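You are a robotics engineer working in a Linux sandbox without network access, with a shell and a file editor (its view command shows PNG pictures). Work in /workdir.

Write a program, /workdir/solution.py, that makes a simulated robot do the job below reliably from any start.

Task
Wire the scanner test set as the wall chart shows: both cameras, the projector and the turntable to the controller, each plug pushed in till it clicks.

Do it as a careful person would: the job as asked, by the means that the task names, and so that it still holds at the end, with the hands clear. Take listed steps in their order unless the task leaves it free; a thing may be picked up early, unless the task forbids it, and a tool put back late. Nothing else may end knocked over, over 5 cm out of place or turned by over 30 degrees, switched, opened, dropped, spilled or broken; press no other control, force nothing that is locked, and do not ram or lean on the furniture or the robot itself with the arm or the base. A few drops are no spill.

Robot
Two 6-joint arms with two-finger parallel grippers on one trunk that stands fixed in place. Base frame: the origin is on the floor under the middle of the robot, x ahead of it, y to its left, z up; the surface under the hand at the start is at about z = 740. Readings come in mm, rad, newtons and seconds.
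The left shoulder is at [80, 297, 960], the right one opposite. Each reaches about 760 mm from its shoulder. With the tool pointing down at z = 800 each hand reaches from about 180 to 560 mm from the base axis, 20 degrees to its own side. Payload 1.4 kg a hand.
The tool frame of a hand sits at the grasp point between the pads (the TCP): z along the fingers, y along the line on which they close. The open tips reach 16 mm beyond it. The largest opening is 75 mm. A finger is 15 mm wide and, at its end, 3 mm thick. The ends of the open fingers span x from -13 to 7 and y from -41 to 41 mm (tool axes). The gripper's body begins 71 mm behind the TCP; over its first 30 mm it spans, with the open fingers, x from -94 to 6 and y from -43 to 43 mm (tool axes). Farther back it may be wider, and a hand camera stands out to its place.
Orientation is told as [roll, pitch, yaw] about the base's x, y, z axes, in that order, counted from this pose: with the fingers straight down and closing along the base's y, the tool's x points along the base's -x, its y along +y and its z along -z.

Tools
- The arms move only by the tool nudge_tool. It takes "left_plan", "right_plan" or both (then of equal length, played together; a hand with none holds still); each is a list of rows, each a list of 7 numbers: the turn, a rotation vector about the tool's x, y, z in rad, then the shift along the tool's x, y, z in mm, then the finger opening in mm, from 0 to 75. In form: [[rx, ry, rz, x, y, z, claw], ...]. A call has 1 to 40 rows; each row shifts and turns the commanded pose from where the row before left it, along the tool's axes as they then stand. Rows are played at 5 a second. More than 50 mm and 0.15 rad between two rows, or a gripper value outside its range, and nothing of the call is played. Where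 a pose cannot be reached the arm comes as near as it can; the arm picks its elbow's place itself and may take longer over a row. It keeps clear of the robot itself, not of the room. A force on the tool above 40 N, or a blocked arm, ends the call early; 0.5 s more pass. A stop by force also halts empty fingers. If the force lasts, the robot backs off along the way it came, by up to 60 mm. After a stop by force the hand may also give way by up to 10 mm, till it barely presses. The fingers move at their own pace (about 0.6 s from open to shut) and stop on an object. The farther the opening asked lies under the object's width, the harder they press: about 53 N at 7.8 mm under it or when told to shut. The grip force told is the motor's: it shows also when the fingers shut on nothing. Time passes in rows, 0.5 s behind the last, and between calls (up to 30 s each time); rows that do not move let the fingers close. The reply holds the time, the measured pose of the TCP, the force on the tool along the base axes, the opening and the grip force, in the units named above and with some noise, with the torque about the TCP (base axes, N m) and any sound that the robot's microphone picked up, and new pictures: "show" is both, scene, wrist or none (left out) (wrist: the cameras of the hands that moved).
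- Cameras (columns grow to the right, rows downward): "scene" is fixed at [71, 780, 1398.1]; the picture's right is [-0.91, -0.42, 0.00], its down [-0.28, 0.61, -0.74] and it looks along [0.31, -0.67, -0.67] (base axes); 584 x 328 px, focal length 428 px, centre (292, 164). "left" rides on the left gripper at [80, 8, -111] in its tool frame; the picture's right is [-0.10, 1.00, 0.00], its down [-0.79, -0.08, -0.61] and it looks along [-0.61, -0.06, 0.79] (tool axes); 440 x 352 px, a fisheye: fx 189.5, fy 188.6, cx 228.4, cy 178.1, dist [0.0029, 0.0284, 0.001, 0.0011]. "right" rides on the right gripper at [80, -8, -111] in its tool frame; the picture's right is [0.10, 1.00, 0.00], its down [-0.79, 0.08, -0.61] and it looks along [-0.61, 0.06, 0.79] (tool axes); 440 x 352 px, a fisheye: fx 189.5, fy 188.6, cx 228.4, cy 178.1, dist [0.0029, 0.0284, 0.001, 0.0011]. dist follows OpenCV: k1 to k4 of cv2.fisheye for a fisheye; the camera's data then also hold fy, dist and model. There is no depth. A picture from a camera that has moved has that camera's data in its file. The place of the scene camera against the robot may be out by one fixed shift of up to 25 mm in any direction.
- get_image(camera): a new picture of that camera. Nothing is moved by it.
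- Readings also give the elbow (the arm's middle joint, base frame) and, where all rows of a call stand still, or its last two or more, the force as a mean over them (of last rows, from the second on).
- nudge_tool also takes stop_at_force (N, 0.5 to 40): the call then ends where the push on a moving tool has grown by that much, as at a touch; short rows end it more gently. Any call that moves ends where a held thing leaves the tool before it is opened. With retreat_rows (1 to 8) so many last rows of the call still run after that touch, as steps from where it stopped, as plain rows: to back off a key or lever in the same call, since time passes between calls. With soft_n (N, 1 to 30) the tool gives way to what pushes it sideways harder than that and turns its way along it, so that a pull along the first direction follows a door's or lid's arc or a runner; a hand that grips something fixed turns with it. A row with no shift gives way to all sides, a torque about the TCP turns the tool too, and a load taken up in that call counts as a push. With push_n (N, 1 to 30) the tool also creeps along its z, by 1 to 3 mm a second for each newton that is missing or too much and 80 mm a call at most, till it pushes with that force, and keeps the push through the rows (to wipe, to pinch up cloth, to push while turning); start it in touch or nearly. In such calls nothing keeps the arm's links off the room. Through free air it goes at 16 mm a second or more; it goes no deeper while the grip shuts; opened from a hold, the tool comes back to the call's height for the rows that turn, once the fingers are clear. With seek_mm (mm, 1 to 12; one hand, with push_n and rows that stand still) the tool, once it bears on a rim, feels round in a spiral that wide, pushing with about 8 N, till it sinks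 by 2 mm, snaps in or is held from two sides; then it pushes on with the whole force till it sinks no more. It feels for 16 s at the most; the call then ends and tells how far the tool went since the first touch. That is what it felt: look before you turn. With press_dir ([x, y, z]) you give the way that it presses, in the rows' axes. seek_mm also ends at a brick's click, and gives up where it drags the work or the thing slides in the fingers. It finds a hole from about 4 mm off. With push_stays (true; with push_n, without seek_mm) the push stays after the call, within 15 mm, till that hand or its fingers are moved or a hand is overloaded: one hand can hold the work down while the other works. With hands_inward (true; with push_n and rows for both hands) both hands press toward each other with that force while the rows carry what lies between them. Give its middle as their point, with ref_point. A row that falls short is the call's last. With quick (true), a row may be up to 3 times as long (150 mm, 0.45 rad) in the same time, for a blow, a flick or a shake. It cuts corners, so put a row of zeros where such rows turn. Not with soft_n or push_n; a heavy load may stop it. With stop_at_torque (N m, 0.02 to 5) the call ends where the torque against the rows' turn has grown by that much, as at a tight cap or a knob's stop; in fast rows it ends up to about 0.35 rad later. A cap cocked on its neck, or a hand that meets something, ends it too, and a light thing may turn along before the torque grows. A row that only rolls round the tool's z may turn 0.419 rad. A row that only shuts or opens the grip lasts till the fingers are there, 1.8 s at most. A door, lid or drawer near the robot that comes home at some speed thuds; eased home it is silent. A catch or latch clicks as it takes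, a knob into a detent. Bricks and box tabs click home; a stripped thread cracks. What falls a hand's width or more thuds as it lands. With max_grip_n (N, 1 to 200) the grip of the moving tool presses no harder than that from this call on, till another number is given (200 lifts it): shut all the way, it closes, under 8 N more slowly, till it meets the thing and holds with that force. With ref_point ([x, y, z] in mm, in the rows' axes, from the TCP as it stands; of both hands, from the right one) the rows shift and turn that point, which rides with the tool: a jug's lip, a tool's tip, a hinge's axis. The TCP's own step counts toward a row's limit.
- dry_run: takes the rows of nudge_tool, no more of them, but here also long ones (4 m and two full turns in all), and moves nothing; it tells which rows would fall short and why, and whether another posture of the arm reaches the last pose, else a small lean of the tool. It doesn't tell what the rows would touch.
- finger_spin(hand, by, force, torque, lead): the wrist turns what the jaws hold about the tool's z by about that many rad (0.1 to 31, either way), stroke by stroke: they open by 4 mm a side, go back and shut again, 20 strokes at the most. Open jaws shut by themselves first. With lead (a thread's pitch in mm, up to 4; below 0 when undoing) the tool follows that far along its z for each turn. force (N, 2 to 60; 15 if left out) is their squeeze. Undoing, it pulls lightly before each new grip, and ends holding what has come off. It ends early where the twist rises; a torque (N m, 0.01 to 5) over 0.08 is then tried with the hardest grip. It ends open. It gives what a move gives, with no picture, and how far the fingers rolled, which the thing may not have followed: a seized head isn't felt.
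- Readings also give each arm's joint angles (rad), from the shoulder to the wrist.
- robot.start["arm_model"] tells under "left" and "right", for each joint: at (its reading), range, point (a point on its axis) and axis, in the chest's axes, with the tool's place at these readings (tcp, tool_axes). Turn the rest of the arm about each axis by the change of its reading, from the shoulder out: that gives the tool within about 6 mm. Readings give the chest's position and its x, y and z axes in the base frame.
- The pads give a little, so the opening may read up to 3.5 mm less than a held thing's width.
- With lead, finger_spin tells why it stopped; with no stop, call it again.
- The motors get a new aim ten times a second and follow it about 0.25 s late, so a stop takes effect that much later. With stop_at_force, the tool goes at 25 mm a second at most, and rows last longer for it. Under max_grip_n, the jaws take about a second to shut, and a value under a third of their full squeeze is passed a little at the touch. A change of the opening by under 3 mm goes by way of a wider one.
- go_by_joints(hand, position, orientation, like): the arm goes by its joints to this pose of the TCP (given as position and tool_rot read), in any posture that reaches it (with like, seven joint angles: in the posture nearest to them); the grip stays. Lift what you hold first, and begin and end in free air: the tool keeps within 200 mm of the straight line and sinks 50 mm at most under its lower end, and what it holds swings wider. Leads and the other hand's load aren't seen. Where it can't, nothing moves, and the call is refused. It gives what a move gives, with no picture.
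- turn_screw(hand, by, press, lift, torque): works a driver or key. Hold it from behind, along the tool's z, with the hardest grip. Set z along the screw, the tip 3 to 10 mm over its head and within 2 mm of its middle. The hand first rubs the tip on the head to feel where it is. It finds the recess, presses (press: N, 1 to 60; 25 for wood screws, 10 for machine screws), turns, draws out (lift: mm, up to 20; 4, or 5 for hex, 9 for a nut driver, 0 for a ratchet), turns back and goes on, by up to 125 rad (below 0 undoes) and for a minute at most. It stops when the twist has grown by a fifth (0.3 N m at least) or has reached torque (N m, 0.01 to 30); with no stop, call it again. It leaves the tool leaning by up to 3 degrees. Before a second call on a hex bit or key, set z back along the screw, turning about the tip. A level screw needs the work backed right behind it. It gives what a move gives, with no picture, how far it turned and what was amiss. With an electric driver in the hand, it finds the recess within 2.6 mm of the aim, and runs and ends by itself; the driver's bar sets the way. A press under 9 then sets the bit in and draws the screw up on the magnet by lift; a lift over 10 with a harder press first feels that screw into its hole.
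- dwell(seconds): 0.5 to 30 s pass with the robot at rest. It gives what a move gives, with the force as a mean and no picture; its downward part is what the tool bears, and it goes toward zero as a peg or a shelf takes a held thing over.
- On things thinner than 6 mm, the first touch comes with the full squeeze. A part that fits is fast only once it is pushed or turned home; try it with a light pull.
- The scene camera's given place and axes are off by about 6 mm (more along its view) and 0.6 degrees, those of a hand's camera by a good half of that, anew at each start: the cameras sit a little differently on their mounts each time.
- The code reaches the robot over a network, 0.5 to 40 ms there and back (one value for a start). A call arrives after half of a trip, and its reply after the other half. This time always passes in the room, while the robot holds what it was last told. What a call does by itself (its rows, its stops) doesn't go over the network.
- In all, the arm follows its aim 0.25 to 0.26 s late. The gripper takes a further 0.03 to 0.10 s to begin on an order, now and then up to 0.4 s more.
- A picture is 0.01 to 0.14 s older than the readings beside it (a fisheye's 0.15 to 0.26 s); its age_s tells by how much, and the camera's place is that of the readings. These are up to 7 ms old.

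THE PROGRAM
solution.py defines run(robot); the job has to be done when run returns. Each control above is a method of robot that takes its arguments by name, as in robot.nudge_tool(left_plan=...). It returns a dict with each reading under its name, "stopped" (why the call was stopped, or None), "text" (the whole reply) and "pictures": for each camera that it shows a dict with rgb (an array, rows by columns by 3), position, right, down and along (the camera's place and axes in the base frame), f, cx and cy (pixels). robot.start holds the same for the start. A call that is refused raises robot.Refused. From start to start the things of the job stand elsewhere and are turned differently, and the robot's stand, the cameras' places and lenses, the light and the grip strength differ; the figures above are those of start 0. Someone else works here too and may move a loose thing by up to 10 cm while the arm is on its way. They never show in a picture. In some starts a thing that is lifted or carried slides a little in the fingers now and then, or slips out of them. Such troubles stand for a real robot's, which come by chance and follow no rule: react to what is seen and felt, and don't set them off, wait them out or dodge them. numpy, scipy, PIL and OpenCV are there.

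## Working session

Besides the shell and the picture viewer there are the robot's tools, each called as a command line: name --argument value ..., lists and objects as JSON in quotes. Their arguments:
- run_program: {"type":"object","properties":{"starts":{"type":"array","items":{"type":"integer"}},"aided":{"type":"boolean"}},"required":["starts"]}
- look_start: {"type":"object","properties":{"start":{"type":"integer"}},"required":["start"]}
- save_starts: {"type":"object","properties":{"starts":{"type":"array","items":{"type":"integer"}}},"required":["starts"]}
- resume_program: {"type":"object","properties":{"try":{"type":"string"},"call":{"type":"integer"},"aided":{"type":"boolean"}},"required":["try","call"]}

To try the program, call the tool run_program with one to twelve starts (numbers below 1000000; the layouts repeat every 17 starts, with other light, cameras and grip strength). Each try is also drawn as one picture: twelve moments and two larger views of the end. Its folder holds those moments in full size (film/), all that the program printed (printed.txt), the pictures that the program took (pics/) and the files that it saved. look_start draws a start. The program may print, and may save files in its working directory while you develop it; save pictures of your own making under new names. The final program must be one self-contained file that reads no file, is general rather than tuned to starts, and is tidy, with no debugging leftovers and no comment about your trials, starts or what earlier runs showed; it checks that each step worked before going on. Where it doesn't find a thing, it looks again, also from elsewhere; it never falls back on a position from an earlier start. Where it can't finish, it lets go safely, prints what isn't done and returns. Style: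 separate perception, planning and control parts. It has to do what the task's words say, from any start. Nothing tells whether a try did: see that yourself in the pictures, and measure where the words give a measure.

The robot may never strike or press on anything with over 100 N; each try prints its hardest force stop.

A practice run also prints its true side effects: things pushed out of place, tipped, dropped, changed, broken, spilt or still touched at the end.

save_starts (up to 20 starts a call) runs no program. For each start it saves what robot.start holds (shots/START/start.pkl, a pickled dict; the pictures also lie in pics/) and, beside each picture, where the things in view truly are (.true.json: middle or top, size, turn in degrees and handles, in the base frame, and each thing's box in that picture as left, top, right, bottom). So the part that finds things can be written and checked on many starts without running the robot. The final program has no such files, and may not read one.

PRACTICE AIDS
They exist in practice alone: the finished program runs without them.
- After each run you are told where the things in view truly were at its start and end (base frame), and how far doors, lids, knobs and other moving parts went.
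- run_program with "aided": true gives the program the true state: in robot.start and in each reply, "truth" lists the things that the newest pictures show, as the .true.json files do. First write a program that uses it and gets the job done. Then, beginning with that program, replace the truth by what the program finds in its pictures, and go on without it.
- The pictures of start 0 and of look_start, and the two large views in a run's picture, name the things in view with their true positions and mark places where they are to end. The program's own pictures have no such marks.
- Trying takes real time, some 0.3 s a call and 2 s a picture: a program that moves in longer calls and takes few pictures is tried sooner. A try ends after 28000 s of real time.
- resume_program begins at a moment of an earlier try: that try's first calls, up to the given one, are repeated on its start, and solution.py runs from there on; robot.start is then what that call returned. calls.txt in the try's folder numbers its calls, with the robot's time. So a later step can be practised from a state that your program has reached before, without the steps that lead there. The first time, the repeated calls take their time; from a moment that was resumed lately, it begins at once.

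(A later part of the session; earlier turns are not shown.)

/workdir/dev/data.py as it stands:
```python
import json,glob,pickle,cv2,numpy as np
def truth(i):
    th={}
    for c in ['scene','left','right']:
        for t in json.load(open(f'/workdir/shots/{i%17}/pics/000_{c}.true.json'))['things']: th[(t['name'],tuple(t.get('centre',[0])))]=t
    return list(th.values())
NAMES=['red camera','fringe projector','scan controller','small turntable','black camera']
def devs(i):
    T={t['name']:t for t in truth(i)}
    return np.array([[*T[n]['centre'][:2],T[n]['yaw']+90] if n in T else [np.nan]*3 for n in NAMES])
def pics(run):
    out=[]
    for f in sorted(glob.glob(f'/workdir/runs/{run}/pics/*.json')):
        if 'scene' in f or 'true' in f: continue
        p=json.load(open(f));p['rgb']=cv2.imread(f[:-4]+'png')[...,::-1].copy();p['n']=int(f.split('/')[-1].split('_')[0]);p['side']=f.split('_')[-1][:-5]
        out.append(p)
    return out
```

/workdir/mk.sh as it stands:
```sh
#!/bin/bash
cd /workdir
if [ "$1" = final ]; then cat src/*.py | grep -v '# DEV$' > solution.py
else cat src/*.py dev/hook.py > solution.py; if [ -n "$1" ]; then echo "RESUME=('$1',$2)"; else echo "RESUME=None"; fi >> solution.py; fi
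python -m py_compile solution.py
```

```bash
cd /workdir && cat src/10_geometry.py src/15_chain.py src/20_models.py src/30_view.py
```

```text
import collections
import itertools

import cv2
import numpy as np
from scipy.optimize import least_squares, linear_sum_assignment
from scipy.sparse import coo_matrix
from scipy.sparse.csgraph import dijkstra
from scipy.spatial.transform import Rotation


# ============================================================================
# Geometry. Poses are 4 x 4 matrices in mm; a twist is [shift (3), turn (3)].
# ============================================================================

def pose(shift=(0, 0, 0), turn=(0, 0, 0)):
    """Pose, or stack of poses, from shifts and rotation vectors."""
    shift, turn = np.broadcast_arrays(np.asarray(shift, float), np.asarray(turn, float))
    out = np.zeros(shift.shape[:-1] + (4, 4))
    out[..., :3, :3] = Rotation.from_rotvec(turn.copy()).as_matrix()
    out[..., :3, 3] = shift
    out[..., 3, 3] = 1
    return out


def pose_from_axes(origin, axes):
    u, _, v = np.linalg.svd(np.transpose(axes))
    out = pose(origin)
    out[:3, :3] = u @ v
    return out


inverse = np.linalg.inv


def carry(frame, points):
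    """Points given in `frame`, in the axes that `frame` itself is given in."""
    return np.asarray(points) @ frame[:3, :3].T + frame[:3, 3]


def turn_of(frame):
    return Rotation.from_matrix(frame[:3, :3]).as_rotvec()


def yaw_of(frame):
    return np.arctan2(frame[1, 0], frame[0, 0])


def moved(frame, twist):
    """`frame` shifted and turned about its own origin, along the outer axes."""
    twist = np.asarray(twist, float)
    out = pose(turn=twist[..., 3:]) @ frame
    out[..., :3, 3] = frame[:3, 3] + twist[..., :3]
    return out


def twist_between(start, end):
    return np.r_[end[:3, 3] - start[:3, 3], turn_of(end @ inverse(start))]


def distance(frame, other):
    return np.linalg.norm(frame[..., :3, 3] - other[..., :3, 3], axis=-1)


def unit(vectors):
    return vectors / (np.linalg.norm(vectors, axis=-1, keepdims=True) + 1e-12)


def span(half, step):
    return np.arange(-round(half / step), round(half / step) + 1) * step


def twist_grid(x=(0,), y=(0,), z=(0,), roll=(0,), pitch=(0,), yaw=(0,)):
    """Every combination of the given shifts (mm) and turns (degrees)."""
    grid = np.stack(np.meshgrid(x, y, z, roll, pitch, yaw), -1).reshape(-1, 6).astype(float)
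    grid[:, 3:] = np.radians(grid[:, 3:])
    return grid


class Chain:
    """Kinematics of one arm, as its motors read it."""

    def __init__(self, model, chest):
        self.used = np.linalg.norm(model["axis"], axis=1) > 0.5
        self.zero = np.array(model["at"])[self.used]
        self.limits = np.array(model["range"])[self.used]
        self.points = (np.array(model["point"]) + chest)[self.used]
        self.axes = unit(np.array(model["axis"])[self.used])
        self.tool = pose_from_axes(np.add(model["tcp"], chest), model["tool_axes"])

    def forward(self, joints):
        return self.forward_with_jacobian(joints)[0]

    def forward_with_jacobian(self, joints):
        steps = pose(self.points, self.axes * (joints - self.zero)[:, None]) @ pose(-self.points)
        links = np.array(list(itertools.accumulate(steps, np.matmul)))
        axes = np.einsum("nij,nj->ni", links[:, :3, :3], self.axes)
        points = np.einsum("nij,nj->ni", links[:, :3, :3], self.points) + links[:, :3, 3]
        tool = links[-1] @ self.tool
        return tool, np.c_[np.cross(axes, tool[:3, 3] - points), axes].T

    def solve(self, goal, joints):
        for _ in range(40):
            tool, jacobian = self.forward_with_jacobian(joints)
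            step = np.linalg.lstsq(jacobian, twist_between(tool, goal), rcond=None)[0]
            joints = joints + step / max(1, abs(step).max() / 0.3)
            if abs(step).max() < 1e-5:
                break
        return joints

    def margin(self, joints):
        return min((joints - self.limits[:, 0]).min(), (self.limits[:, 1] - joints).min())


# ============================================================================
# The test set: shapes, colours and the wiring of the wall chart.
# A device's frame lies at the foot of its front face, x pointing into it.
# A plug's frame lies in the middle of its body, x pointing along its nose.
# ============================================================================

BENCH_Z = 740.0
BENCH_RGB = (150, 121, 88)
SHADED_BENCH_RGB = (118, 96, 70)
PLATE_RGB = (40, 34, 26)
SOCKET_Z = 40.0
FRAME_HALF, FRAME_BAND = (15.3, 14.35), 3.0
DEVICE_HEIGHT, DEVICE_DEPTH, DEVICE_ROUNDING, FOOT_ROUNDING = 80.0, 108.0, 3.0, 1.0
FRAME_RGB = {"green": (72, 98, 36), "grey": (104, 98, 96), "red": (122, 42, 32)}


class Edges:
    """Sample points on a body's edges, with the colour step expected across them."""

    def __init__(self):
        self.rows = []

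    def _add(self, start, end, count, *details):
        along = unit(np.subtract(end, start))
        self.rows += [np.hstack([point, along, *details]) for point in np.linspace(start, end, count)]

    def add_edge(self, start, end, count, face, other, rounding, step=(0, 0, 0), weight=1.0):
        """A rounded edge between the faces with these two normals."""
        self._add(start, end, count, face, other, unit(np.r_[step, 0, 0, 0]), rounding, 0, weight)

    def add_band(self, start, end, count, outward, width, colours, weight=1.0):
        """A painted stripe; `colours` are those inside it, on it and outside it."""
        steps = unit(np.diff(colours, axis=0).ravel())
        self._add(start, end, count, outward, outward, steps, 0, width, weight)

    def close(self):
        rows = np.array(self.rows)
        self.point, self.along, self.face, self.other = np.split(rows[:, :12], 4, axis=1)
        self.steps = rows[:, 12:18].reshape(-1, 2, 3)
        self.rounding, self.band, self.weight = rows[:, 18:].T
        return self

    def seen_from(self, eye):
        """Where the rounded edges appear from `eye`: points, outward directions, visibility."""
        corner = self.face + self.other
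        axis = self.point - self.rounding[:, None] * corner
        sight = eye - axis
        front = (sight * self.face).sum(1) > 0, (sight * self.other).sum(1) > 0
        outline = front[0] ^ front[1]
        outward = unit(np.cross(self.along, sight))
        outward *= np.sign((outward * corner).sum(1))[:, None]
        outward = np.where(outline[:, None], outward, unit(corner))
        painted = self.rounding == 0
        return axis + self.rounding[:, None] * outward, outward, painted | outline


class Device:
    def __init__(self, name, width, rgb, sockets, foot=0.0):
        self.name, self.width, self.rgb, self.sockets, self.foot = name, width, rgb, sockets, foot
        self.box = np.array([[0, -width / 2, 0], [DEVICE_DEPTH, width / 2, DEVICE_HEIGHT]])
        self.edges = self._edges()
        self.patches = self._patches()

    def socket(self, label):
        return pose((0, self.sockets[label][0], SOCKET_Z))

    def _edges(self):
        edges, half = Edges(), self.width / 2
        edges.add_edge((0, 5 - half, self.foot), (0, half - 5, self.foot), int(half / 1.5), (-1, 0, 0),
                       (0, 0, -1), FOOT_ROUNDING, np.subtract(BENCH_RGB, self.rgb), weight=0.6)
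        for side in (-1, 1):
            edges.add_edge((0, side * half, 5), (0, side * half, DEVICE_HEIGHT - 6), 22, (-1, 0, 0),
                           (0, side, 0), DEVICE_ROUNDING, weight=0.6)
        a, b = FRAME_HALF
        for y, colour in self.sockets.values():
            middle, colours = np.array([0, y, SOCKET_Z]), (PLATE_RGB, FRAME_RGB[colour], self.rgb)
            for side in (-1, 1):
                edges.add_band(middle + (0, side * a, 3 - b), middle + (0, side * a, b - 3), 9,
                               (0, side, 0), FRAME_BAND, colours, weight=2)
                edges.add_band(middle + (0, 3 - a, side * b), middle + (0, a - 3, side * b), 11,
                               (0, 0, side), FRAME_BAND, colours, weight=2)
        return edges.close()

    def _patches(self):
        """Points on and around the front face, with their colours, for coarse searches."""
        half, patches = self.width / 2, []
        for y in np.linspace(4 - half, half - 4, int(half / 6)):
            patches += [(0, y, z, *self.rgb) for z in (6, 18, 76)]
            patches += [(-12, y, 0, *SHADED_BENCH_RGB)]
        patches += [(0, y, z, *self.rgb) for y in (4 - half, half - 4) for z in (28, 40, 52, 64)]
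        for y, colour in self.sockets.values():
            blurred = np.average([FRAME_RGB[colour], PLATE_RGB, self.rgb], axis=0, weights=(4, 1, 1))
            for a, b in itertools.product((-1, -.5, 0, .5, 1), repeat=2):
                if max(abs(a), abs(b)) == 1:
                    patches += [(0, y + 15.3 * a, SOCKET_Z + 14.3 * b, *blurred),
                                (0, y + 9.5 * a, SOCKET_Z + 8.5 * b, *PLATE_RGB),
                                (0, y + 21 * a, SOCKET_Z + 19 * b, *self.rgb)]
        return np.array(patches, float)


DEVICES = {device.name: device for device in (
    Device("red camera", 85, (104, 37, 26), {"CAM A": (0, "green")}, 1.4),
    Device("projector", 110, (45, 60, 96), {"LIGHT": (0, "grey")}, 1.35),
    Device("controller", 240, (142, 131, 113), {"LIGHT": (84, "grey"), "CAM A": (28, "green"),
                                                "CAM B": (-28, "green"), "DRIVE": (-84, "red")}, 2.85),
    Device("turntable", 110, (73, 66, 63), {"DRIVE": (0, "red")}, 0.9),
    Device("black camera", 85, (38, 33, 26), {"CAM B": (0, "green")}, 1.5))}

PLUG_HALF = np.array([16.0, 9.0, 8.0])
PLUG_ROUNDING = 1.0
BOOT_END = -31.0


class PlugType:
    def __init__(self, colour, rgb, nose):
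        self.colour, self.rgb, self.nose = colour, rgb, nose
        self.tip = pose((PLUG_HALF[0] + nose, 0, 0))
        self.box = np.array([(BOOT_END, -11, -10), (PLUG_HALF[0] + nose, 11, 10)])
        self.edges = self._edges()

    def _edges(self):
        edges, axes = Edges(), np.eye(3)
        for along in range(3):
            reach = axes[along] * (PLUG_HALF[along] - 2.5)
            for a, b in itertools.product((-1, 1), repeat=2):
                face, other = a * axes[along - 1], b * axes[along - 2]
                middle = (face + other) * PLUG_HALF
                edges.add_edge(middle - reach, middle + reach, int(PLUG_HALF[along]) + 2, face, other,
                               PLUG_ROUNDING)
        return edges.close()


PLUG_TYPES = {kind.colour: kind for kind in (
    PlugType("green", (82, 124, 50), 12.0),
    PlugType("grey", (128, 123, 121), 8.0),
    PlugType("red", (152, 48, 42), 9.0))}

# The wall chart: each lead's label and colour, and the device that it joins to the controller.
WIRING = (("LIGHT", "grey", "projector"), ("DRIVE", "red", "turntable"),
          ("CAM A", "green", "red camera"), ("CAM B", "green", "black camera"))


# ============================================================================
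# Perception
# ============================================================================

LENS_RADIUS = 208           # px; the fisheye's picture is black beyond it
FINGER_TIP = (4.0, 14.5)    # tool x and z of the finger corner that the camera sees
UNSEEN_COST = 0.15
WORST_COST = 0.25


def colour_features(rgb):
    """Two colour ratios and a little brightness, so that shade changes them only slightly."""
    logs = np.log(np.asarray(rgb, np.float32) + 25)
    ratios = 0.5 * np.tanh(2 * (logs[..., ::2] - logs[..., 1:2]))
    return np.concatenate([ratios, 0.35 * logs.mean(-1, keepdims=True)], -1)


def sample(image, pixels, method=cv2.INTER_LINEAR):
    flat = pixels.reshape(-1, 2).astype(np.float32)
    padded = np.zeros((len(flat) // 512 + 1, 512, 2), np.float32)
    padded.reshape(-1, 2)[:len(flat)] = flat
    values = cv2.remap(image, padded, None, method).reshape(padded.size // 2, -1)[:len(flat)]
    return values.reshape(pixels.shape[:-1] + image.shape[2:])


def disc(radius):
    return cv2.getStructuringElement(cv2.MORPH_ELLIPSE, (2 * radius + 1,) * 2)


class Lens:
    def __init__(self, picture):
        self.focal = np.array([picture["f"], picture["fy"]])
        self.centre = np.array([picture["cx"], picture["cy"]])
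        self.dist = [float(k) for k in picture["dist"]]
        rows, columns = np.indices(picture["rgb"].shape[:2])
        self.lit = np.hypot(columns - self.centre[0], rows - self.centre[1]) < LENS_RADIUS

    def project(self, points):
        radius = np.hypot(points[..., 0], points[..., 1]) + 1e-9
        angle = np.minimum(np.arctan2(radius, points[..., 2]), 1.7)
        a2, (k1, k2, k3, k4) = angle * angle, self.dist
        scale = angle * (1 + a2 * (k1 + a2 * (k2 + a2 * (k3 + a2 * k4)))) / radius
        return points[..., :2] * scale[..., None] * self.focal + self.centre


def gripper_outline(rgb, lens):
    """Mask of the dark gripper against the bare wall, and the pixels of its two tips."""
    grey = cv2.GaussianBlur(rgb.astype(np.float32).mean(2), (0, 0), 0.6)
    level = np.percentile(grey[lens.lit], [5, 60]).mean()
    fine = cv2.resize(np.where(lens.lit, grey, 255), None, fx=4, fy=4, interpolation=cv2.INTER_CUBIC)
    dark = cv2.morphologyEx((fine < level).astype(np.uint8), cv2.MORPH_OPEN, disc(7))
    _, labels, stats, _ = cv2.connectedComponentsWithStats(dark)
    gripper = labels == 1 + stats[1:, cv2.CC_STAT_AREA].argmax()
    pixels = (np.argwhere(gripper)[:, ::-1] - 1.5) / 4
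    ends = pixels[pixels[:, 1] < pixels[:, 1].min() + 16]
    first = ends[:, 0] < (ends[:, 0].min() + ends[:, 0].max()) / 2
    tips = [end[end[:, 1] < end[:, 1].min() + 2].mean(0) for end in (ends[first], ends[~first])]
    return gripper[2::4, 2::4], np.array(tips)


def behind_box(eye, points, frame, box):
    """Which points are hidden from `eye` by a box (two corners in `frame`)."""
    local = inverse(frame)
    eye = carry(local, eye)
    hits = (box[:, None, :] - eye) / (carry(local, points) - eye + 1e-9)
    near, far = hits.min(0).max(1), hits.max(0).min(1)
    return (near < far) & (near < 1) & (far > 0)


class View:
    """A hand camera's picture, with the best estimate of the camera's pose."""

    def __init__(self, rgb, lens, camera, gripper_mask):
        self.lens, self.camera = lens, camera
        hidden = cv2.dilate(gripper_mask.astype(np.uint8), disc(3)) > 0
        self.clear = (lens.lit & ~hidden).astype(np.float32)
        self.rgb = rgb.astype(np.float32)
        self.rgb *= BENCH_RGB / self._bench_colour()
        self.features = colour_features(cv2.GaussianBlur(self.rgb, (0, 0), 0.7))

    def _bench_colour(self):
        """The wooden bench top serves as the reference for brightness and colour cast."""
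        colours = cv2.blur(self.rgb, (3, 3))[self.clear > 0]
        red, blue = colour_features(colours)[:, :2].T
        wood = (red > 0.03) & (red < 0.33) & (blue < -0.14) & (blue > -0.4) & (colours[:, 1] > 50)
        return np.median(colours[wood], axis=0) if wood.sum() > 500 else np.float32(BENCH_RGB)

    def pixels(self, points):
        return self.lens.project(carry(inverse(self.camera), points))

    def _projections(self, points, in_camera):
        points = np.float32(points)
        for chunk in np.array_split(np.float32(in_camera), len(in_camera) // 1000 + 1):
            yield self.lens.project(points @ chunk[:, :3, :3].transpose(0, 2, 1) + chunk[:, None, :3, 3])

    def costs(self, patches, in_camera):
        """How badly coloured points match the picture, for each of many poses in the camera's axes."""
        wanted, out = colour_features(patches[:, 3:]), []
        for pixels in self._projections(patches[:, :3], in_camera):
            miss = np.minimum(np.linalg.norm(sample(self.features, pixels) - wanted, axis=-1), WORST_COST)
            out.append(UNSEEN_COST + ((miss - UNSEEN_COST) * sample(self.clear, pixels)).mean(1))
        return np.concatenate(out)

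    def likeness(self, rgb):
        """Image that is 1 where the picture has this colour, -1 where it has another, 0 where it is blind."""
        wanted, bench = colour_features([rgb, BENCH_RGB])[:, :2]
        miss = np.linalg.norm(self.features[..., :2] - wanted, axis=-1) / np.linalg.norm(bench - wanted)
        bright = np.clip(5 * self.rgb.mean(-1) / np.mean(rgb) - 1.2, 0, 1)
        return np.float32((2 * np.clip(1.5 - 2 * miss, 0, 1) * bright - 1) * self.clear)

    def mean_at(self, image, points, frames):
        """An image's mean over the points of a body, for each of many poses of the body."""
        return np.concatenate([sample(image, pixels).mean(1)
                               for pixels in self._projections(points, inverse(self.camera) @ frames)])

    def match_edges(self, edges, frame, reach, blockers=(), clear=None):
        """Looks for a body's edges within `reach` pixels of where they are expected."""
        eye = self.camera[:3, 3]
        local, outward, visible = edges.seen_from(carry(inverse(frame), eye))
        points = carry(frame, local)
        pixels = self.pixels(points)
        tangent = self.pixels(carry(frame, local + 0.1 * edges.along)) - pixels
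        normal = unit(tangent[:, ::-1] * (-1, 1))
        scale = ((self.pixels(carry(frame, local + 0.1 * outward)) - pixels) * normal).sum(1) * 10
        normal *= np.sign(scale)[:, None]
        visible = visible & (abs(scale) > 0.3) & (sample(self.clear if clear is None else clear, pixels) > 0.99)
        for blocker in blockers:
            visible &= ~behind_box(eye, points, *blocker)
        index = np.flatnonzero(visible)
        pixels, normal, scale = pixels[index], normal[index], abs(scale[index])
        steps, beside = edges.steps[index], unit(tangent[index])[:, None, None]

        offsets = span(reach + 0.5, 0.25)
        flanks = (edges.band[index] * scale)[:, None] * (-0.5, 0.5)
        lines = pixels[:, None, None] + (flanks[..., None] + offsets)[..., None] * normal[:, None, None]
        profile = sum(sample(self.rgb, lines + k * beside, cv2.INTER_CUBIC) for k in (-1, 0, 1)) / 3
        slope, offsets = profile[:, :, 4:] - profile[:, :, :-4], offsets[2:-2]
        strength = np.where(steps.any((1, 2))[:, None], np.einsum("nfsc,nfc->ns", slope, steps),
                            np.linalg.norm(slope[:, 0], axis=2))
        rows = np.arange(len(index))
        peak = (strength * (1 - 0.3 * (offsets / reach) ** 2)).argmax(1)
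        top = strength[rows, peak]
        crest = np.maximum(strength - 0.6 * top[:, None], 0) * (abs(offsets - offsets[peak, None]) < 1.3)
        shift = (crest * offsets).sum(1) / (crest.sum(1) + 1e-9)
        found = (top > 4) & (peak > 0) & (peak < len(offsets) - 1)
        return Matches(index[found], local[index][found], normal[found],
                       ((pixels * normal).sum(1) + shift)[found], top[found], scale[found], len(index))


class Matches:
    """Edge points of one body and the picture lines (normal . pixel = level) they were found on."""

    def __init__(self, index, local, normal, level, strength, scale, sought):
        self.index, self.local, self.normal, self.level = index, local, normal, level
        self.strength, self.scale, self.sought = strength, scale, sought

    def linearise(self, view, frame):
        """Misses in pixels, and their change with a twist of the body and of the camera."""
        points = carry(frame, self.local)
        level = (view.pixels(points) * self.normal).sum(1)
        slope = np.stack([(view.pixels(points + step) * self.normal).sum(1) - level
                          for step in np.eye(3) * 0.01], 1) * 100
        body = np.c_[slope, np.cross(points - frame[:3, 3], slope)]
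        camera = -np.c_[slope, np.cross(points - view.camera[:3, 3], slope)]
        return self.level - level, body, camera
```

```bash
cd /workdir && cat src/40_world.py src/45_plugs.py
```

```text
def robust_weights(misses, reach):
    return 1 / (1 + (misses / (reach / 5)) ** 2) / 0.6 ** 2


def narrow_down(cost_of, covariance, count=600, rounds=3):
    """Random search that closes in on the twist of least cost, within a given uncertainty."""
    random = np.random.default_rng(0)
    information, best, spread = inverse(covariance), np.zeros(6), covariance
    for _ in range(rounds):
        twists = np.vstack([best, random.multivariate_normal(best, spread, count, method="cholesky")])
        costs = cost_of(twists) + 0.0004 * ((twists @ information) * twists).sum(1)
        elite = twists[np.argsort(costs)[:count // 20]]
        best, spread = elite[0], np.cov(elite.T) + 0.02 * spread
    return best


class ArmModel:
    """Where a hand and its camera truly are, given the motor readings."""

    ERROR_SPREAD = np.r_[np.radians([0.8, 1, 1, 3.5, 2.5, 2.5]), [4] * 3, np.radians([0.6] * 3), [1.5] * 3]
    PLAY_SPREAD = np.array([3, 2, 2, 4, 4, 4]) / 1000
    DRIFT = np.r_[np.array([2, 5, 5, 8, 4, 4]) / 1000, np.zeros(9)]    # of the errors, per rad of travel

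    def __init__(self, start, side):
        picture = start["pictures"][side]
        self.chain = Chain(start["arm_model"][side], np.array(start["chest position"]))
        self.lens = Lens(picture)
        camera = pose_from_axes(picture["position"], [picture[axis] for axis in ("right", "down", "along")])
        self.mount = inverse(self.chain.tool) @ camera
        self.masks = {}
        self.error = np.zeros(15)   # joint offsets, twist of the hand, shift of the arm's foot

    def calibrate_mount(self, shots):
        """Finds the camera's place on the hand from (opening, rgb) pictures of the fingers."""
        openings = np.array([opening for opening, _ in shots])
        masks, tips = zip(*(gripper_outline(rgb, self.lens) for _, rgb in shots))

        def misses(values):
            points = [[(FINGER_TIP[0], side * (opening / 2 + values[3]), FINGER_TIP[1]) for side in (-1, 1)]
                      for opening in openings]
            seen = self.lens.project(carry(inverse(pose(values[:3]) @ self.mount), points))
            return np.r_[(seen - tips).ravel(), values[3] - 2.1]

        fit = least_squares(misses, (0, 0, 0, 2.1))
        if abs(fit.fun).max() > 2 or abs(fit.x).max() > 20:
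            return False
        self.mount = pose(fit.x[:3]) @ self.mount
        self.masks = dict(zip(openings, masks))
        return True

    def mask(self, opening):
        nearest = sorted(self.masks, key=lambda known: abs(known - opening))[0]
        grown = np.ones((1, 2 * int(0.7 * abs(nearest - opening)) + 1), np.uint8)
        return cv2.dilate(self.masks[nearest].astype(np.uint8), grown)

    def tool(self, joints, error=None):
        error = self.error if error is None else error
        return pose(error[12:]) @ self.chain.forward(joints + error[:6]) @ pose(error[6:9], error[9:12])

    def joints_for(self, tool, near):
        error = self.error
        goal = pose(-error[12:]) @ tool @ inverse(pose(error[6:9], error[9:12]))
        return self.chain.solve(goal, near + error[:6]) - error[:6]

    def camera_jacobian(self, joints):
        camera = self.tool(joints) @ self.mount
        return np.transpose([twist_between(camera, self.tool(joints, self.error + step) @ self.mount)
                             for step in np.eye(15) * 1e-4]) * 1e4


class Fit:
    """The camera's pose and the devices' places that best explain one picture."""

    def __init__(self, camera, frames, errors, covariance, support):
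        self.camera, self.frames, self.errors, self.covariance = camera, frames, errors, covariance
        self.support = support
        self.hits, sought = np.sum(list(support.values()), axis=0)
        self.share = self.hits / max(sought, 1)
        self.lost = [name for name, (hits, sought) in support.items() if sought > 30 and hits < 0.5 * sought]
        self.sound = self.hits >= 40 and self.share > 0.55


class World:
    """A Kalman filter over both arms' errors and the devices' places (x, y, yaw)."""

    PLANAR = [0, 1, 5]
    UNKNOWN = np.array([30, 30, 0.15])
    DEVICE_ROW = pose((500, 0, BENCH_Z))

    def __init__(self, arms):
        self.arms = arms
        self.slot = {side: np.arange(15) + 15 * k for k, side in enumerate(arms)}
        self.slot.update({name: np.arange(3) + 30 + 3 * k for k, name in enumerate(DEVICES)})
        self.covariance = np.diag(np.r_[np.tile(ArmModel.ERROR_SPREAD, 2), np.tile(self.UNKNOWN, 5)] ** 2)
        self.frames = {}
        self.postures = {}

    def socket(self, name, label):
        return self.frames[name] @ DEVICES[name].socket(label)

    def loosen(self, name, spread):
        """Allows for a device having moved, or an arm's errors having changed, by about this much."""
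        self.covariance[self.slot[name], self.slot[name]] += np.square(spread)

    def blockers(self):
        return [(frame, DEVICES[name].box) for name, frame in self.frames.items()]

    def observe(self, view, side, joints, blockers=()):
        """Corrects the camera's pose and the devices' places by a picture. Tells whether that worked."""
        def fit(camera, found=()):
            return self._fit(view, side, joints, camera, dict(found), blockers)

        change = np.linalg.norm(joints - self.postures.get(side, joints))
        self.loosen(side, ArmModel.DRIFT * min(change, 1))
        for name in self.frames:
            self.loosen(name, (0.2, 0.2, 0.001))
        expected, spread = view.camera, self._prior(side, joints, self.covariance)[1][:6, :6]
        if side in self.postures:
            best = fit(expected)
            if best.share < 0.85:
                best = max(best, fit(self._align(view, expected, spread)), key=lambda result: result.hits)
        else:
            best = fit(*self._sight_controller(view, expected, spread))

        found = {name: frame for name, frame in best.frames.items() if name not in self.frames}
        for name in [*best.lost, *(name for name in DEVICES if name not in best.frames)]:
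            camera = best.camera if best.sound else expected
            frame = self._search(view, camera, name)
            if frame is not None:
                other = fit(camera, {**found, name: frame})
                hits, sought = other.support[name]
                if hits > max(0.65 * sought, 30) and other.hits > best.hits + 0.2 * sought:
                    best, found[name] = other, frame

        view.fit = best
        view.camera = best.camera if best.sound else expected
        if best.sound:
            self.frames, self.covariance, self.postures[side] = best.frames, best.covariance, joints
            for name, arm in self.arms.items():
                arm.error = arm.error + best.errors[self.slot[name]]
        return best.sound

    def _prior(self, side, joints, covariance):
        """How the camera's twist and the devices' places depend on the state, and their covariance."""
        jacobian = self.arms[side].camera_jacobian(joints)
        link = np.zeros((21, 45))
        link[:6, self.slot[side]] = jacobian
        link[6:, 30:] = np.eye(15)
        prior = link @ covariance @ link.T
        play = jacobian[:, :6] * ArmModel.PLAY_SPREAD
        prior[:6, :6] += play @ play.T + np.diag([0.3] * 3 + [0.001] * 3) ** 2
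        return link, prior

    def _sight_controller(self, view, camera, spread):
        """First guess of a camera's pose, from the controller, which is sought all over the picture."""
        patches, to_camera = DEVICES["controller"].patches, inverse(camera)
        frame = self.DEVICE_ROW
        for grid in (twist_grid(span(80, 40), span(420, 6), span(60, 6)),
                     twist_grid(span(30, 10), span(24, 3), span(21, 3), roll=span(4, 4), yaw=span(10, 10))):
            frames = moved(frame, grid)
            frame = frames[view.costs(patches, to_camera @ frames).argmin()]
        sighted = carry(to_camera @ frame, (0, 0, SOCKET_Z))

        def standing(cameras):
            if self.frames:
                return self.frames["controller"]
            rays = cameras[..., :3, :3] @ sighted
            length = (BENCH_Z + SOCKET_Z - cameras[..., 2:3, 3]) / rays[..., 2:]
            return pose(cameras[..., :3, 3] + length * rays - (0, 0, SOCKET_Z))

        def cost_of(twists):
            cameras = moved(camera, twists)
            return 3 * view.costs(patches, inverse(cameras) @ standing(cameras))

        camera = moved(camera, narrow_down(cost_of, spread, 3000, 4))
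        return camera, {} if self.frames else {"controller": standing(camera)}

    def _search(self, view, camera, name):
        """Looks for a device by its colours: near its last place, or all along the bench."""
        frame = self.frames.get(name, self.DEVICE_ROW)
        for grid in (twist_grid(span(110, 5), span(120 if name in self.frames else 600, 4), yaw=span(15, 15)),
                     twist_grid(span(8, 2), span(6, 1.5), yaw=span(21, 3))):
            frames = moved(frame, grid)
            costs = view.costs(DEVICES[name].patches, inverse(camera) @ frames)
            frame = frames[costs.argmin()]
        return frame if costs.min() < UNSEEN_COST else None

    def _align(self, view, camera, spread):
        """Coarse pose of the camera, from the colours of the known devices."""
        patches = np.vstack([np.c_[carry(frame, DEVICES[name].patches[:, :3]), DEVICES[name].patches[:, 3:]]
                             for name, frame in self.frames.items()])
        return moved(camera, narrow_down(lambda twists: 3 * view.costs(patches, inverse(moved(camera, twists))),
                                         2 * spread))

    def _fit(self, view, side, joints, camera, found, blockers):
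        """Fits the camera and the devices to the picture's edges; `found` are devices in new places."""
        covariance = self.covariance.copy()
        for name in found:
            covariance[self.slot[name], self.slot[name]] += self.UNKNOWN ** 2
        link, prior = self._prior(side, joints, covariance)
        expected, information = self.arms[side].tool(joints) @ self.arms[side].mount, inverse(prior)
        change = np.r_[twist_between(expected, camera), np.zeros(15)]
        before = {**self.frames, **found}
        view.camera, frames, support = camera, dict(before), {}
        for reach in (4, 4, 3, 3, 2, 2):
            normal, gradient = information.copy(), -information @ change
            for name, frame in frames.items():
                edges, columns = DEVICES[name].edges, np.r_[:6, self.slot[name] - 24]
                others = [(frames[other], DEVICES[other].box) for other in frames if other != name]
                matches = view.match_edges(edges, frame, reach, [*others, *blockers])
                misses, by_body, by_camera = matches.linearise(view, frame)
                jacobian = np.c_[by_camera, by_body[:, self.PLANAR]]
                weights = edges.weight[matches.index] * robust_weights(misses, reach)
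                normal[np.ix_(columns, columns)] += jacobian.T @ (jacobian * weights[:, None])
                gradient[columns] += jacobian.T @ (weights * misses)
                support[name] = int((abs(misses) < 0.6).sum()), matches.sought
            change += np.linalg.solve(normal, gradient)
            view.camera = moved(expected, change[:6])
            for name, frame in before.items():
                x, y, yaw = change[self.slot[name] - 24]
                frames[name] = moved(frame, (x, y, 0, 0, 0, yaw))
        gain = covariance @ link.T @ information
        covariance -= gain @ (prior - inverse(normal)) @ gain.T
        return Fit(view.camera, frames, gain @ change, (covariance + covariance.T) / 2, support)


Sighting = collections.namedtuple("Sighting", "score frame")

PLUG_SCORE_LIMIT = 0.5
LYING_Z = BENCH_Z + PLUG_HALF[2]
BOOT_BOX = np.array([(-60, -7, -7), (-10, 7, 7)])
LEVEL = (3, 3, 0.05, 0.002, 0.002, 0.1)     # how far a plug may be from a first guess, in its own axes
NEARLY_LEVEL = (3, 3, 0.6, 0.05, 0.02, 0.1)
FIRMLY_HELD = (0.7, 1, 1.5, 0.01, 0.03, 0.01)
LOOSELY_HELD = (3, 1, 3, 0.01, 0.1, 0.01)


def fit_plug(view, kind, frame, spread, expected=None, blockers=(), clear=None):
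    """Fits a plug's outline. `spread` is how far it may be from `expected`, as a twist in its own axes."""
    expected = frame if expected is None else expected
    own_axes = np.kron(np.eye(2), expected[:3, :3].T) / np.array(spread)[:, None]
    information = own_axes.T @ own_axes
    for reach in (3, 3, 2, 2, 1.5):
        matches = view.match_edges(kind.edges, frame, reach, blockers, clear)
        misses, jacobian, _ = matches.linearise(view, frame)
        weights = kind.edges.weight[matches.index] * robust_weights(misses, reach)
        normal = information + jacobian.T @ (jacobian * weights[:, None])
        gradient = jacobian.T @ (weights * misses) + information @ twist_between(frame, expected)
        frame = moved(frame, np.linalg.solve(normal, gradient))
    return frame, (abs(misses) < 0.6).sum() / max(matches.sought, 20)


def overlap(frame, other):
    along, across, _ = abs(carry(inverse(frame), other[:3, 3]))
    return along < 42 and across < 16


def distinct(sightings):
    kept = []
    for sighting in sorted(sightings, key=lambda sighting: -sighting.score):
        if not any(overlap(better.frame, sighting.frame) for better in kept):
            kept.append(sighting)
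    return kept


def outline_scores(view, likeness, kind, near, frames):
    """For poses close to `near`: how well the plug's colour fills the plug's outline and ends there (-1 to 1)."""
    eye = carry(inverse(near), view.camera[:3, 3])

    def beside(box, points):
        return points[~behind_box(eye, eye + 3 * (points - eye), np.eye(4), box)]

    points, outward, visible = (values[::2] for values in kind.edges.seen_from(eye))
    body = np.array([-PLUG_HALF - 1, PLUG_HALF + 1])
    inside = np.vstack([(points - 2 * outward)[visible], beside(body, np.linspace((-20, 0, 0), (-42, 0, -1), 12))])
    outside = np.vstack([beside(BOOT_BOX, (points + 2.5 * outward)[visible]),
                         beside(body, np.linspace((20, 0, 0), (42, 0, -1), 12))])
    return (view.mean_at(likeness, inside, frames) - view.mean_at(likeness, outside, frames)) / 2


def best_outline(view, likeness, kind, near, *grids):
    """The best of the poses around `near`, for one grid of twists in the plug's axes after the other."""
    for grid in grids:
        frames = near @ pose(grid[:, :3], grid[:, 3:])
        scores = outline_scores(view, likeness, kind, near, frames)
        near = frames[scores.argmax()]
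    return Sighting(scores.max(), near)


def find_lying_plugs(view, world, kind):
    """Plugs of one kind that lie on the bench, best first."""
    eye, likeness = view.camera[:3, 3], view.likeness(kind.rgb)
    core = [(x, y, 0) for x in (-14, -5, 5, 14) for y in (-6, 6)]
    around = [(x, y, 0) for x in (-30, -10, 10, 30) for y in (-21, 21)]
    spots = moved(pose((390, eye[1], LYING_Z)), twist_grid(span(180, 4), span(330, 4)))
    spots = spots[view.mean_at(likeness, core[2:6], spots) > 0.3]
    for frame, box in world.blockers():
        spots = spots[~behind_box(eye, spots[:, :3, 3] + (0, 0, 8), frame, box + [(0, -15, 0), (300, 15, 40)])]
    if not len(spots):
        return []
    frames = (spots[:, None] @ pose(turn=twist_grid(yaw=range(-90, 90, 15))[:, 3:])).reshape(-1, 4, 4)
    scores, found = view.mean_at(likeness, core, frames) - 0.5 * view.mean_at(likeness, around, frames), []
    while len(scores) and scores.max() > 0.6 and len(found) < 20:
        spot = frames[scores.argmax()]
        for heading in (0, np.pi):
            score, frame = best_outline(view, likeness, kind, spot @ pose(turn=(0, 0, heading)),
                                        twist_grid(span(15, 3), span(10, 2.5), yaw=span(30, 10)),
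                                        twist_grid(span(6, 2), span(4, 2), yaw=span(20, 5)),
                                        twist_grid(span(2, 1), span(2, 1), yaw=span(6, 2)))
            frame, share = fit_plug(view, kind, frame, LEVEL)
            found.append(Sighting(0.65 * score + 0.35 * share, frame))
        apart = distance(frames, spot) > 17
        frames, scores = frames[apart], scores[apart]
    return distinct(sighting for sighting in found if sighting.score > PLUG_SCORE_LIMIT)


def follow_plug(view, kind, near):
    """A plug at rest that is known to within some millimetres."""
    score, frame = best_outline(view, view.likeness(kind.rgb), kind, near,
                                twist_grid(span(8, 2), span(6, 2), yaw=span(9, 3)),
                                twist_grid(span(2, 1), span(2, 1), yaw=span(3, 1.5)))
    frame, share = fit_plug(view, kind, frame, NEARLY_LEVEL)
    return Sighting(0.65 * score + 0.35 * share, frame)


def find_socketed_plug(view, kind, seat):
    """A plug that sticks in its socket, all the way or not."""
    score, frame = best_outline(view, view.likeness(kind.rgb), kind, seat, twist_grid(np.arange(-kind.nose, 1)))
    frame, share = fit_plug(view, kind, frame, (4, 0.3, 0.3, 0.01, 0.02, 0.02))
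    return Sighting(0.65 * score + 0.35 * share, frame)


def find_held_plug(view, kind, expected):
    """The plug between the fingers, which may have slid or tilted there."""
    def fit(near, spread):
        frame, share = fit_plug(view, kind, near, spread, clear=np.float32(view.lens.lit))
        return Sighting(0.5 * outline_scores(view, likeness, kind, frame, frame[None])[0] + 0.5 * share, frame)

    likeness = view.likeness(kind.rgb)
    in_place = fit(expected, FIRMLY_HELD)
    slides = twist_grid((-8, 0, 8), z=span(7.5, 2.5), pitch=span(10, 10))
    slid = max((fit(near, LOOSELY_HELD) for near in expected @ pose(slides[:, :3], slides[:, 3:])),
               key=lambda sighting: sighting.score)
    log('   held', round(float(in_place.score), 2), rel(expected, in_place.frame), '|', round(float(slid.score), 2), rel(expected, slid.frame))  # DEV
    return (slid.frame, True) if slid.score > in_place.score + 0.12 else (in_place.frame, False)


def clutter_at(view, plug, spots):
    """How much of the room needed to lay a plug down and grasp it again is taken by leads, spot by spot."""
    clutter = np.float32(np.max([view.likeness(kind.rgb) for kind in PLUG_TYPES.values()], axis=0) > 0.2)
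    corners = view.pixels(carry(plug.frame, list(itertools.product(*plug.kind.box.T))))
    cv2.fillConvexPoly(clutter, cv2.convexHull(np.int32(corners)), 0)
    return view.mean_at(clutter, twist_grid(span(24, 3), span(20, 2.5), (-5,))[:, :3], spots)


def cable_distances(views, kind, frames):
    """The way along the cables from each plug to each other one; bare bench counts many times over."""
    cell = 3.0
    x, y = np.meshgrid(np.arange(130, 540, cell), span(600, cell), indexing="ij")
    points = np.stack([x, y, np.full(x.shape, BENCH_Z + 3)], -1)
    evidence, weights = 0, 1e-9
    for view in views:
        pixels = view.pixels(points)
        weight = (300 / np.linalg.norm(points - view.camera[:3, 3], axis=-1)) ** 8
        evidence = evidence + weight * sample(view.likeness(kind.rgb), pixels)
        weights = weights + weight * sample(view.clear, pixels)
    toll = np.interp(evidence / weights, (-1, -0.2, 0.5), (20, 3, 1)).ravel()
    index = np.arange(toll.size).reshape(x.shape)
    graph = 0
    for here, there, length in ((index[1:], index[:-1], 1), (index[:, 1:], index[:, :-1], 1),
                                (index[1:, 1:], index[:-1, :-1], 1.41), (index[1:, :-1], index[:-1, 1:], 1.41)):
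        here, there = here.ravel(), there.ravel()
        graph = graph + coo_matrix((cell * length * (toll[here] + toll[there]) / 2, (here, there)), (toll.size,) * 2)
    boots = [np.linalg.norm(points - carry(frame, (BOOT_END, 0, 0)), axis=-1).argmin() for frame in frames]
    return dijkstra(graph, directed=False, indices=boots)[:, boots]
```

```bash
cd /workdir && cat src/50_plan.py; cat dev/lib.py dev/v4.py; ls runs; ls runs/013_start13
```

```text
# ============================================================================
# Planning
# ============================================================================

SIDES = {"left": 1, "right": -1}
TOOL_DOWN = np.diag([-1.0, 1.0, -1.0, 1.0])
TRAVEL_Z = BENCH_Z + 140
GRASP_OPENING = 36.0
HAND_FRONT = [(x, side * y, z) for side in (-1, 1)       # tool axes: the fingers' and the gripper's leading edge
              for x, y, z in np.linspace((-13, 22, 16), (-94, 43, -71), 6)]


def leaning(position, pitch, yaw=0):
    """Tool pose with the fingers raised forward from straight down by `pitch` degrees."""
    return pose(position, (0, 0, np.radians(yaw))) @ pose(turn=(0, -np.radians(pitch), 0)) @ TOOL_DOWN


# Grasps are poses of the tool in a plug's frame. Only the first keeps the fingers off the device
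# when the plug goes home; the steep ones serve to lay a plug where the first can be reached.
GRASP = leaning((-10, 0, 10), 35)
STEEP_GRASPS = [leaning((-6, 0, 10.5), pitch, yaw) for yaw in (0, 180) for pitch in (20, 10, 0, -10, -20)]


def above(frame, grasp, height=36):
    return pose((0, 0, height)) @ frame @ grasp


def mirrored(side, x, y, height, pitch, yaw=0):
    """A pose given for the left hand, for either hand."""
    return leaning((x, SIDES[side] * y, BENCH_Z + height), pitch, SIDES[side] * yaw)


def parking(side):
    return mirrored(side, 330, 380, 200, 25)


def sides_for(y):
    """Both sides, the nearer first."""
    return sorted(SIDES, key=lambda side: -SIDES[side] * y)


def at_height(frame, z):
    return pose((0, 0, max(z - frame[2, 3], 0))) @ frame


def lying(x, y, yaw):
    return pose((x, y, LYING_Z), (0, 0, yaw))


def route(start, end):
    """Waypoints for an empty hand: over the top of the devices, unless the way is short."""
    if np.linalg.norm((end - start)[:2, 3]) < 30 and np.linalg.norm(twist_between(start, end)[3:]) < 0.3:
        return [end]
    return [at_height(start, TRAVEL_Z), at_height(end, TRAVEL_Z), end]


def room_ahead(world, points):
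    """How far these points are from the front of the nearest device that stands in their way."""
    room = np.inf
    for name, frame in world.frames.items():
        x, y, z = carry(inverse(frame), points).T
        facing = (abs(y) < DEVICES[name].width / 2 + 20) & (z < DEVICE_HEIGHT + 15)
        room = min([room, *-x[facing]])
    return room


class Plug:
    """One end of a lead, and the socket that it belongs in."""

    def __init__(self, kind, frame, device, label):
        self.kind, self.frame, self.device, self.label = kind, frame, device, label
        self.seated = False

    def __str__(self):
        return f"{self.kind.colour} plug for {self.label} on the {self.device}"

    def socket(self, world):
        return world.socket(self.device, self.label)

    def seat(self, world):
        return self.socket(world) @ pose((-PLUG_HALF[0], 0, 0))

    def leading_points(self, frame, hold):
        return np.vstack([carry(frame @ inverse(hold), HAND_FRONT), (frame @ self.kind.tip)[:3, 3]])


def sockets_for(colour):
    """The (device, label) that the plugs of one colour go to, lead by lead."""
    return [(device, label) for label, lead, far in WIRING if lead == colour for device in ("controller", far)]


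def plan_plugs(world, kind, frames, cable):
    """Gives each plug of one kind its socket, so that each lead joins like labels; in the order of the work."""
    sockets = sockets_for(kind.colour)

    def lead_cost(one, other):
        between = inverse(frames[one]) @ frames[other]
        askew = abs(between[0, 3]) / 20 + abs(yaw_of(between)) / 0.1    # decides where two cables touch
        return cable[one, other] / 40 + min(askew, 5)

    def cost(order):
        carried = sum(distance(frames[k], world.socket(*socket)) for k, socket in zip(order, sockets))
        return carried / 300 + sum(map(lead_cost, order[::2], order[1::2]))

    order = min(itertools.permutations(range(len(frames))), key=cost)
    log('pairing', np.round(sorted(map(cost, [o for o in itertools.permutations(range(len(frames))) if o[1::2] == order[1::2]])), 1))  # DEV
    plugs = [Plug(kind, frames[k], *socket) for k, socket in zip(order, sockets)]
    foremost_first = sorted(zip(plugs[::2], plugs[1::2]), key=lambda lead: -lead[0].frame[0, 3])
    return [plug for lead in foremost_first for plug in lead]


def match_sightings(plugs, sightings, reach):
    """Which sighting shows which plug, if few of them have moved and none by more than `reach`."""
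    costs = np.full((len(plugs), len(sightings) + len(plugs)), np.sqrt(reach) + 4)
    for row, plug in enumerate(plugs):
        for column, (score, frame) in enumerate(sightings):
            costs[row, column] = np.sqrt(distance(plug.frame, frame)) + 40 * max(0.8 - score, 0)
    return {plugs[row]: sightings[column].frame
            for row, column in zip(*linear_sum_assignment(costs)) if column < len(sightings)}


def carry_route(world, plug, hold, others, start, end):
    """Frames that a held plug passes from `start` to `end`, clear of the devices and the seated plugs."""
    line = moved(start, np.linspace(0, 1, 7)[:, None] * twist_between(start, end))
    crossed = any((abs(carry(inverse(other.seat(world)), line[:, :3, 3])[:, :2] - (-20, 0)) < (75, 30)).all(1).any()
                  for other in others if other.seated)
    height = BENCH_Z + SOCKET_Z + 24 if crossed else max(end[2, 3], LYING_Z + 25)
    frames = [at_height(frame, height) for frame in line]
    for frame in frames[1:-1]:
        frame[0, 3] -= max(15 - room_ahead(world, plug.leading_points(frame, hold)), 0)
    return [*frames, end]


def laying_pose(spot, hold):
    """A plug's frame for letting it go at `spot`, nose up where the hand would be too steep otherwise."""
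    tilt = np.clip(np.radians(15) - np.arcsin(inverse(hold)[0, 2]), 0, np.radians(25))
    return spot @ pose((0, 0, 2 + 12 * tilt), (0, -tilt, 0))


def laying_spots(view, world, plug, grasp, nearest):
    """Places at or beyond `nearest` to lay a plug down, the best first."""
    spots = moved(nearest, twist_grid(range(0, 50, 10), span(60, 6)))
    hold = inverse(grasp)
    cramped = [max(12 - room_ahead(world, plug.leading_points(laying_pose(spot, hold), hold)), 0) for spot in spots]
    costs = (distance(spots, nearest) + 0.5 * distance(spots, plug.seat(world))
             + 600 * clutter_at(view, plug, spots) + 20 * np.array(cramped))
    return spots[np.argsort(costs)]


import glob as _g
for _f in sorted(_g.glob('/workdir/src/*.py')): exec(compile(open(_f).read(),_f,'exec'))
import sys; sys.path[:0]=['/workdir','/workdir/dev']
from data import *; from mont import mont
np.set_printoptions(suppress=True,linewidth=200)
def readcam(p): return pose_from_axes(p['position'],[p['right'],p['down'],p['along']])
def devpose(d): return pose((d[0],d[1],740),(0,0,np.radians(d[2])))@pose((-54,0,0))
def tw(t): return (np.asarray(t)*[1,1,1,57.3,57.3,57.3]).round(1)
def rel(a,b): return tw(twist_between(np.eye(4),inverse(a)@b))
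def pl(f): return '%.0f,%.0f,%.0f'%(f[0,3],f[1,3],57.3*yaw_of(f))
def log(*a): pass
TN=dict(zip(DEVICES,NAMES))
def views(run):
    run=_g.glob(f'/workdir/runs/{run}*')[0];s0=pickle.load(open(run+'/start.pkl','rb'));LL={s:Lens(s0['pictures'][s]) for s in SIDES}
    V=pickle.load(open(run+'/views.pkl','rb'))
    for r in V: r['lens']=LL[r['side']]
    return V
def mkview(r):
    v=View(r['rgb'],r['lens'],r['camera'],np.unpackbits(r['mask']).reshape(352,440));v.rec={};v.placed=r['placed'];return v
def mkworld(r):
    W=World({'left':0,'right':0});W.frames=r['frames'];return W
def trueplugs(r):
    """true plugs in the filter's gauge"""
    T={t['name']:t for t in r['truth']};a=[];b=[];w=[]
    for n,f in r['frames'].items():
        if TN[n] in T:
            d=T[TN[n]];a.append(devpose([*d['centre'][:2],d['yaw']+90])[:2,3]);b.append(f[:2,3]);w.append(1/np.linalg.norm(f[:3,3]-r['camera'][:3,3])**3)
    if not a: return []
    a=np.array(a)@[1,1j];b=np.array(b)@[1,1j];w=np.array(w)/sum(w);am=w@a;bm=w@b;th=np.angle(((b-bm)*np.conj(a-am)).sum()+1)
    G=pose((bm.real,bm.imag,0),(0,0,th))@pose((-am.real,-am.imag,0));out=[]
    for t in r['truth']:
        if 'plug' in t['name']:
            k=PLUG_TYPES[t['name'].split()[0]]
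            out.append((k,G@pose(t['centre'],(0,0,np.radians(t['yaw']+90)))@pose(turn=(0,np.radians(t['tilt']-90),0))@pose(((15-k.nose)/2,0,0))))
    return out
def crop(r,v,p,h=45,gain=1.3,frames=(),kind=None,z=4):
    c=v.pixels(p).round().astype(int).clip(0,[439,351]);im=np.pad(r['rgb'],((h,h),(h,h),(0,0)))[c[1]:c[1]+2*h,c[0]:c[0]+2*h]
    im=cv2.resize((im*gain).clip(0,255).astype(np.uint8),None,fx=z,fy=z,interpolation=cv2.INTER_CUBIC)
    for f,col in zip(frames,((255,255,0),(0,255,255),(255,0,255))):
        l,o,vis=(kind or PLUG_TYPES['grey']).edges.seen_from(carry(inverse(f),v.camera[:3,3]))
        for q in (v.pixels(carry(f,l[vis]))-c+h+.5)*z: cv2.circle(im,tuple(q.astype(int).tolist()),0,col,-1)
    return im[::-1,::-1]
exec(open('/workdir/dev/lib.py').read())
V=views(sys.argv[1]);I=[int(a) for a in sys.argv[2:]]
for i in I: r=V[i];print(i,r['camera'][:3,3].round(),(r['camera']@inverse(r['mount']))[:3,3].round(),r['joints'].round(2),((r['aim']-r['joints'])*1000).round())
mont([V[i]['rgb'][::-1,::-1] for i in I],min(3,len(I)),'/workdir/v/a.png',1 if len(I)>2 else 1.4)
002_start0
003_start1
003_start7
004_start11
005_start0
006_start0
007_start0
008_start0
009_start0
010_start0
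011_start0
012_start0
013_start0
013_start13
calls.txt
film
film.png
log.txt
moves.pkl
pics
printed.txt
solution.py
start.pkl
state115.gz
state144.gz
state189.gz
state216.gz
state242.gz
state269.gz
state33.gz
state59.gz
state88.gz
views.pkl
```

```bash
cd /workdir && ./mk.sh
```

```text
(no output)
```

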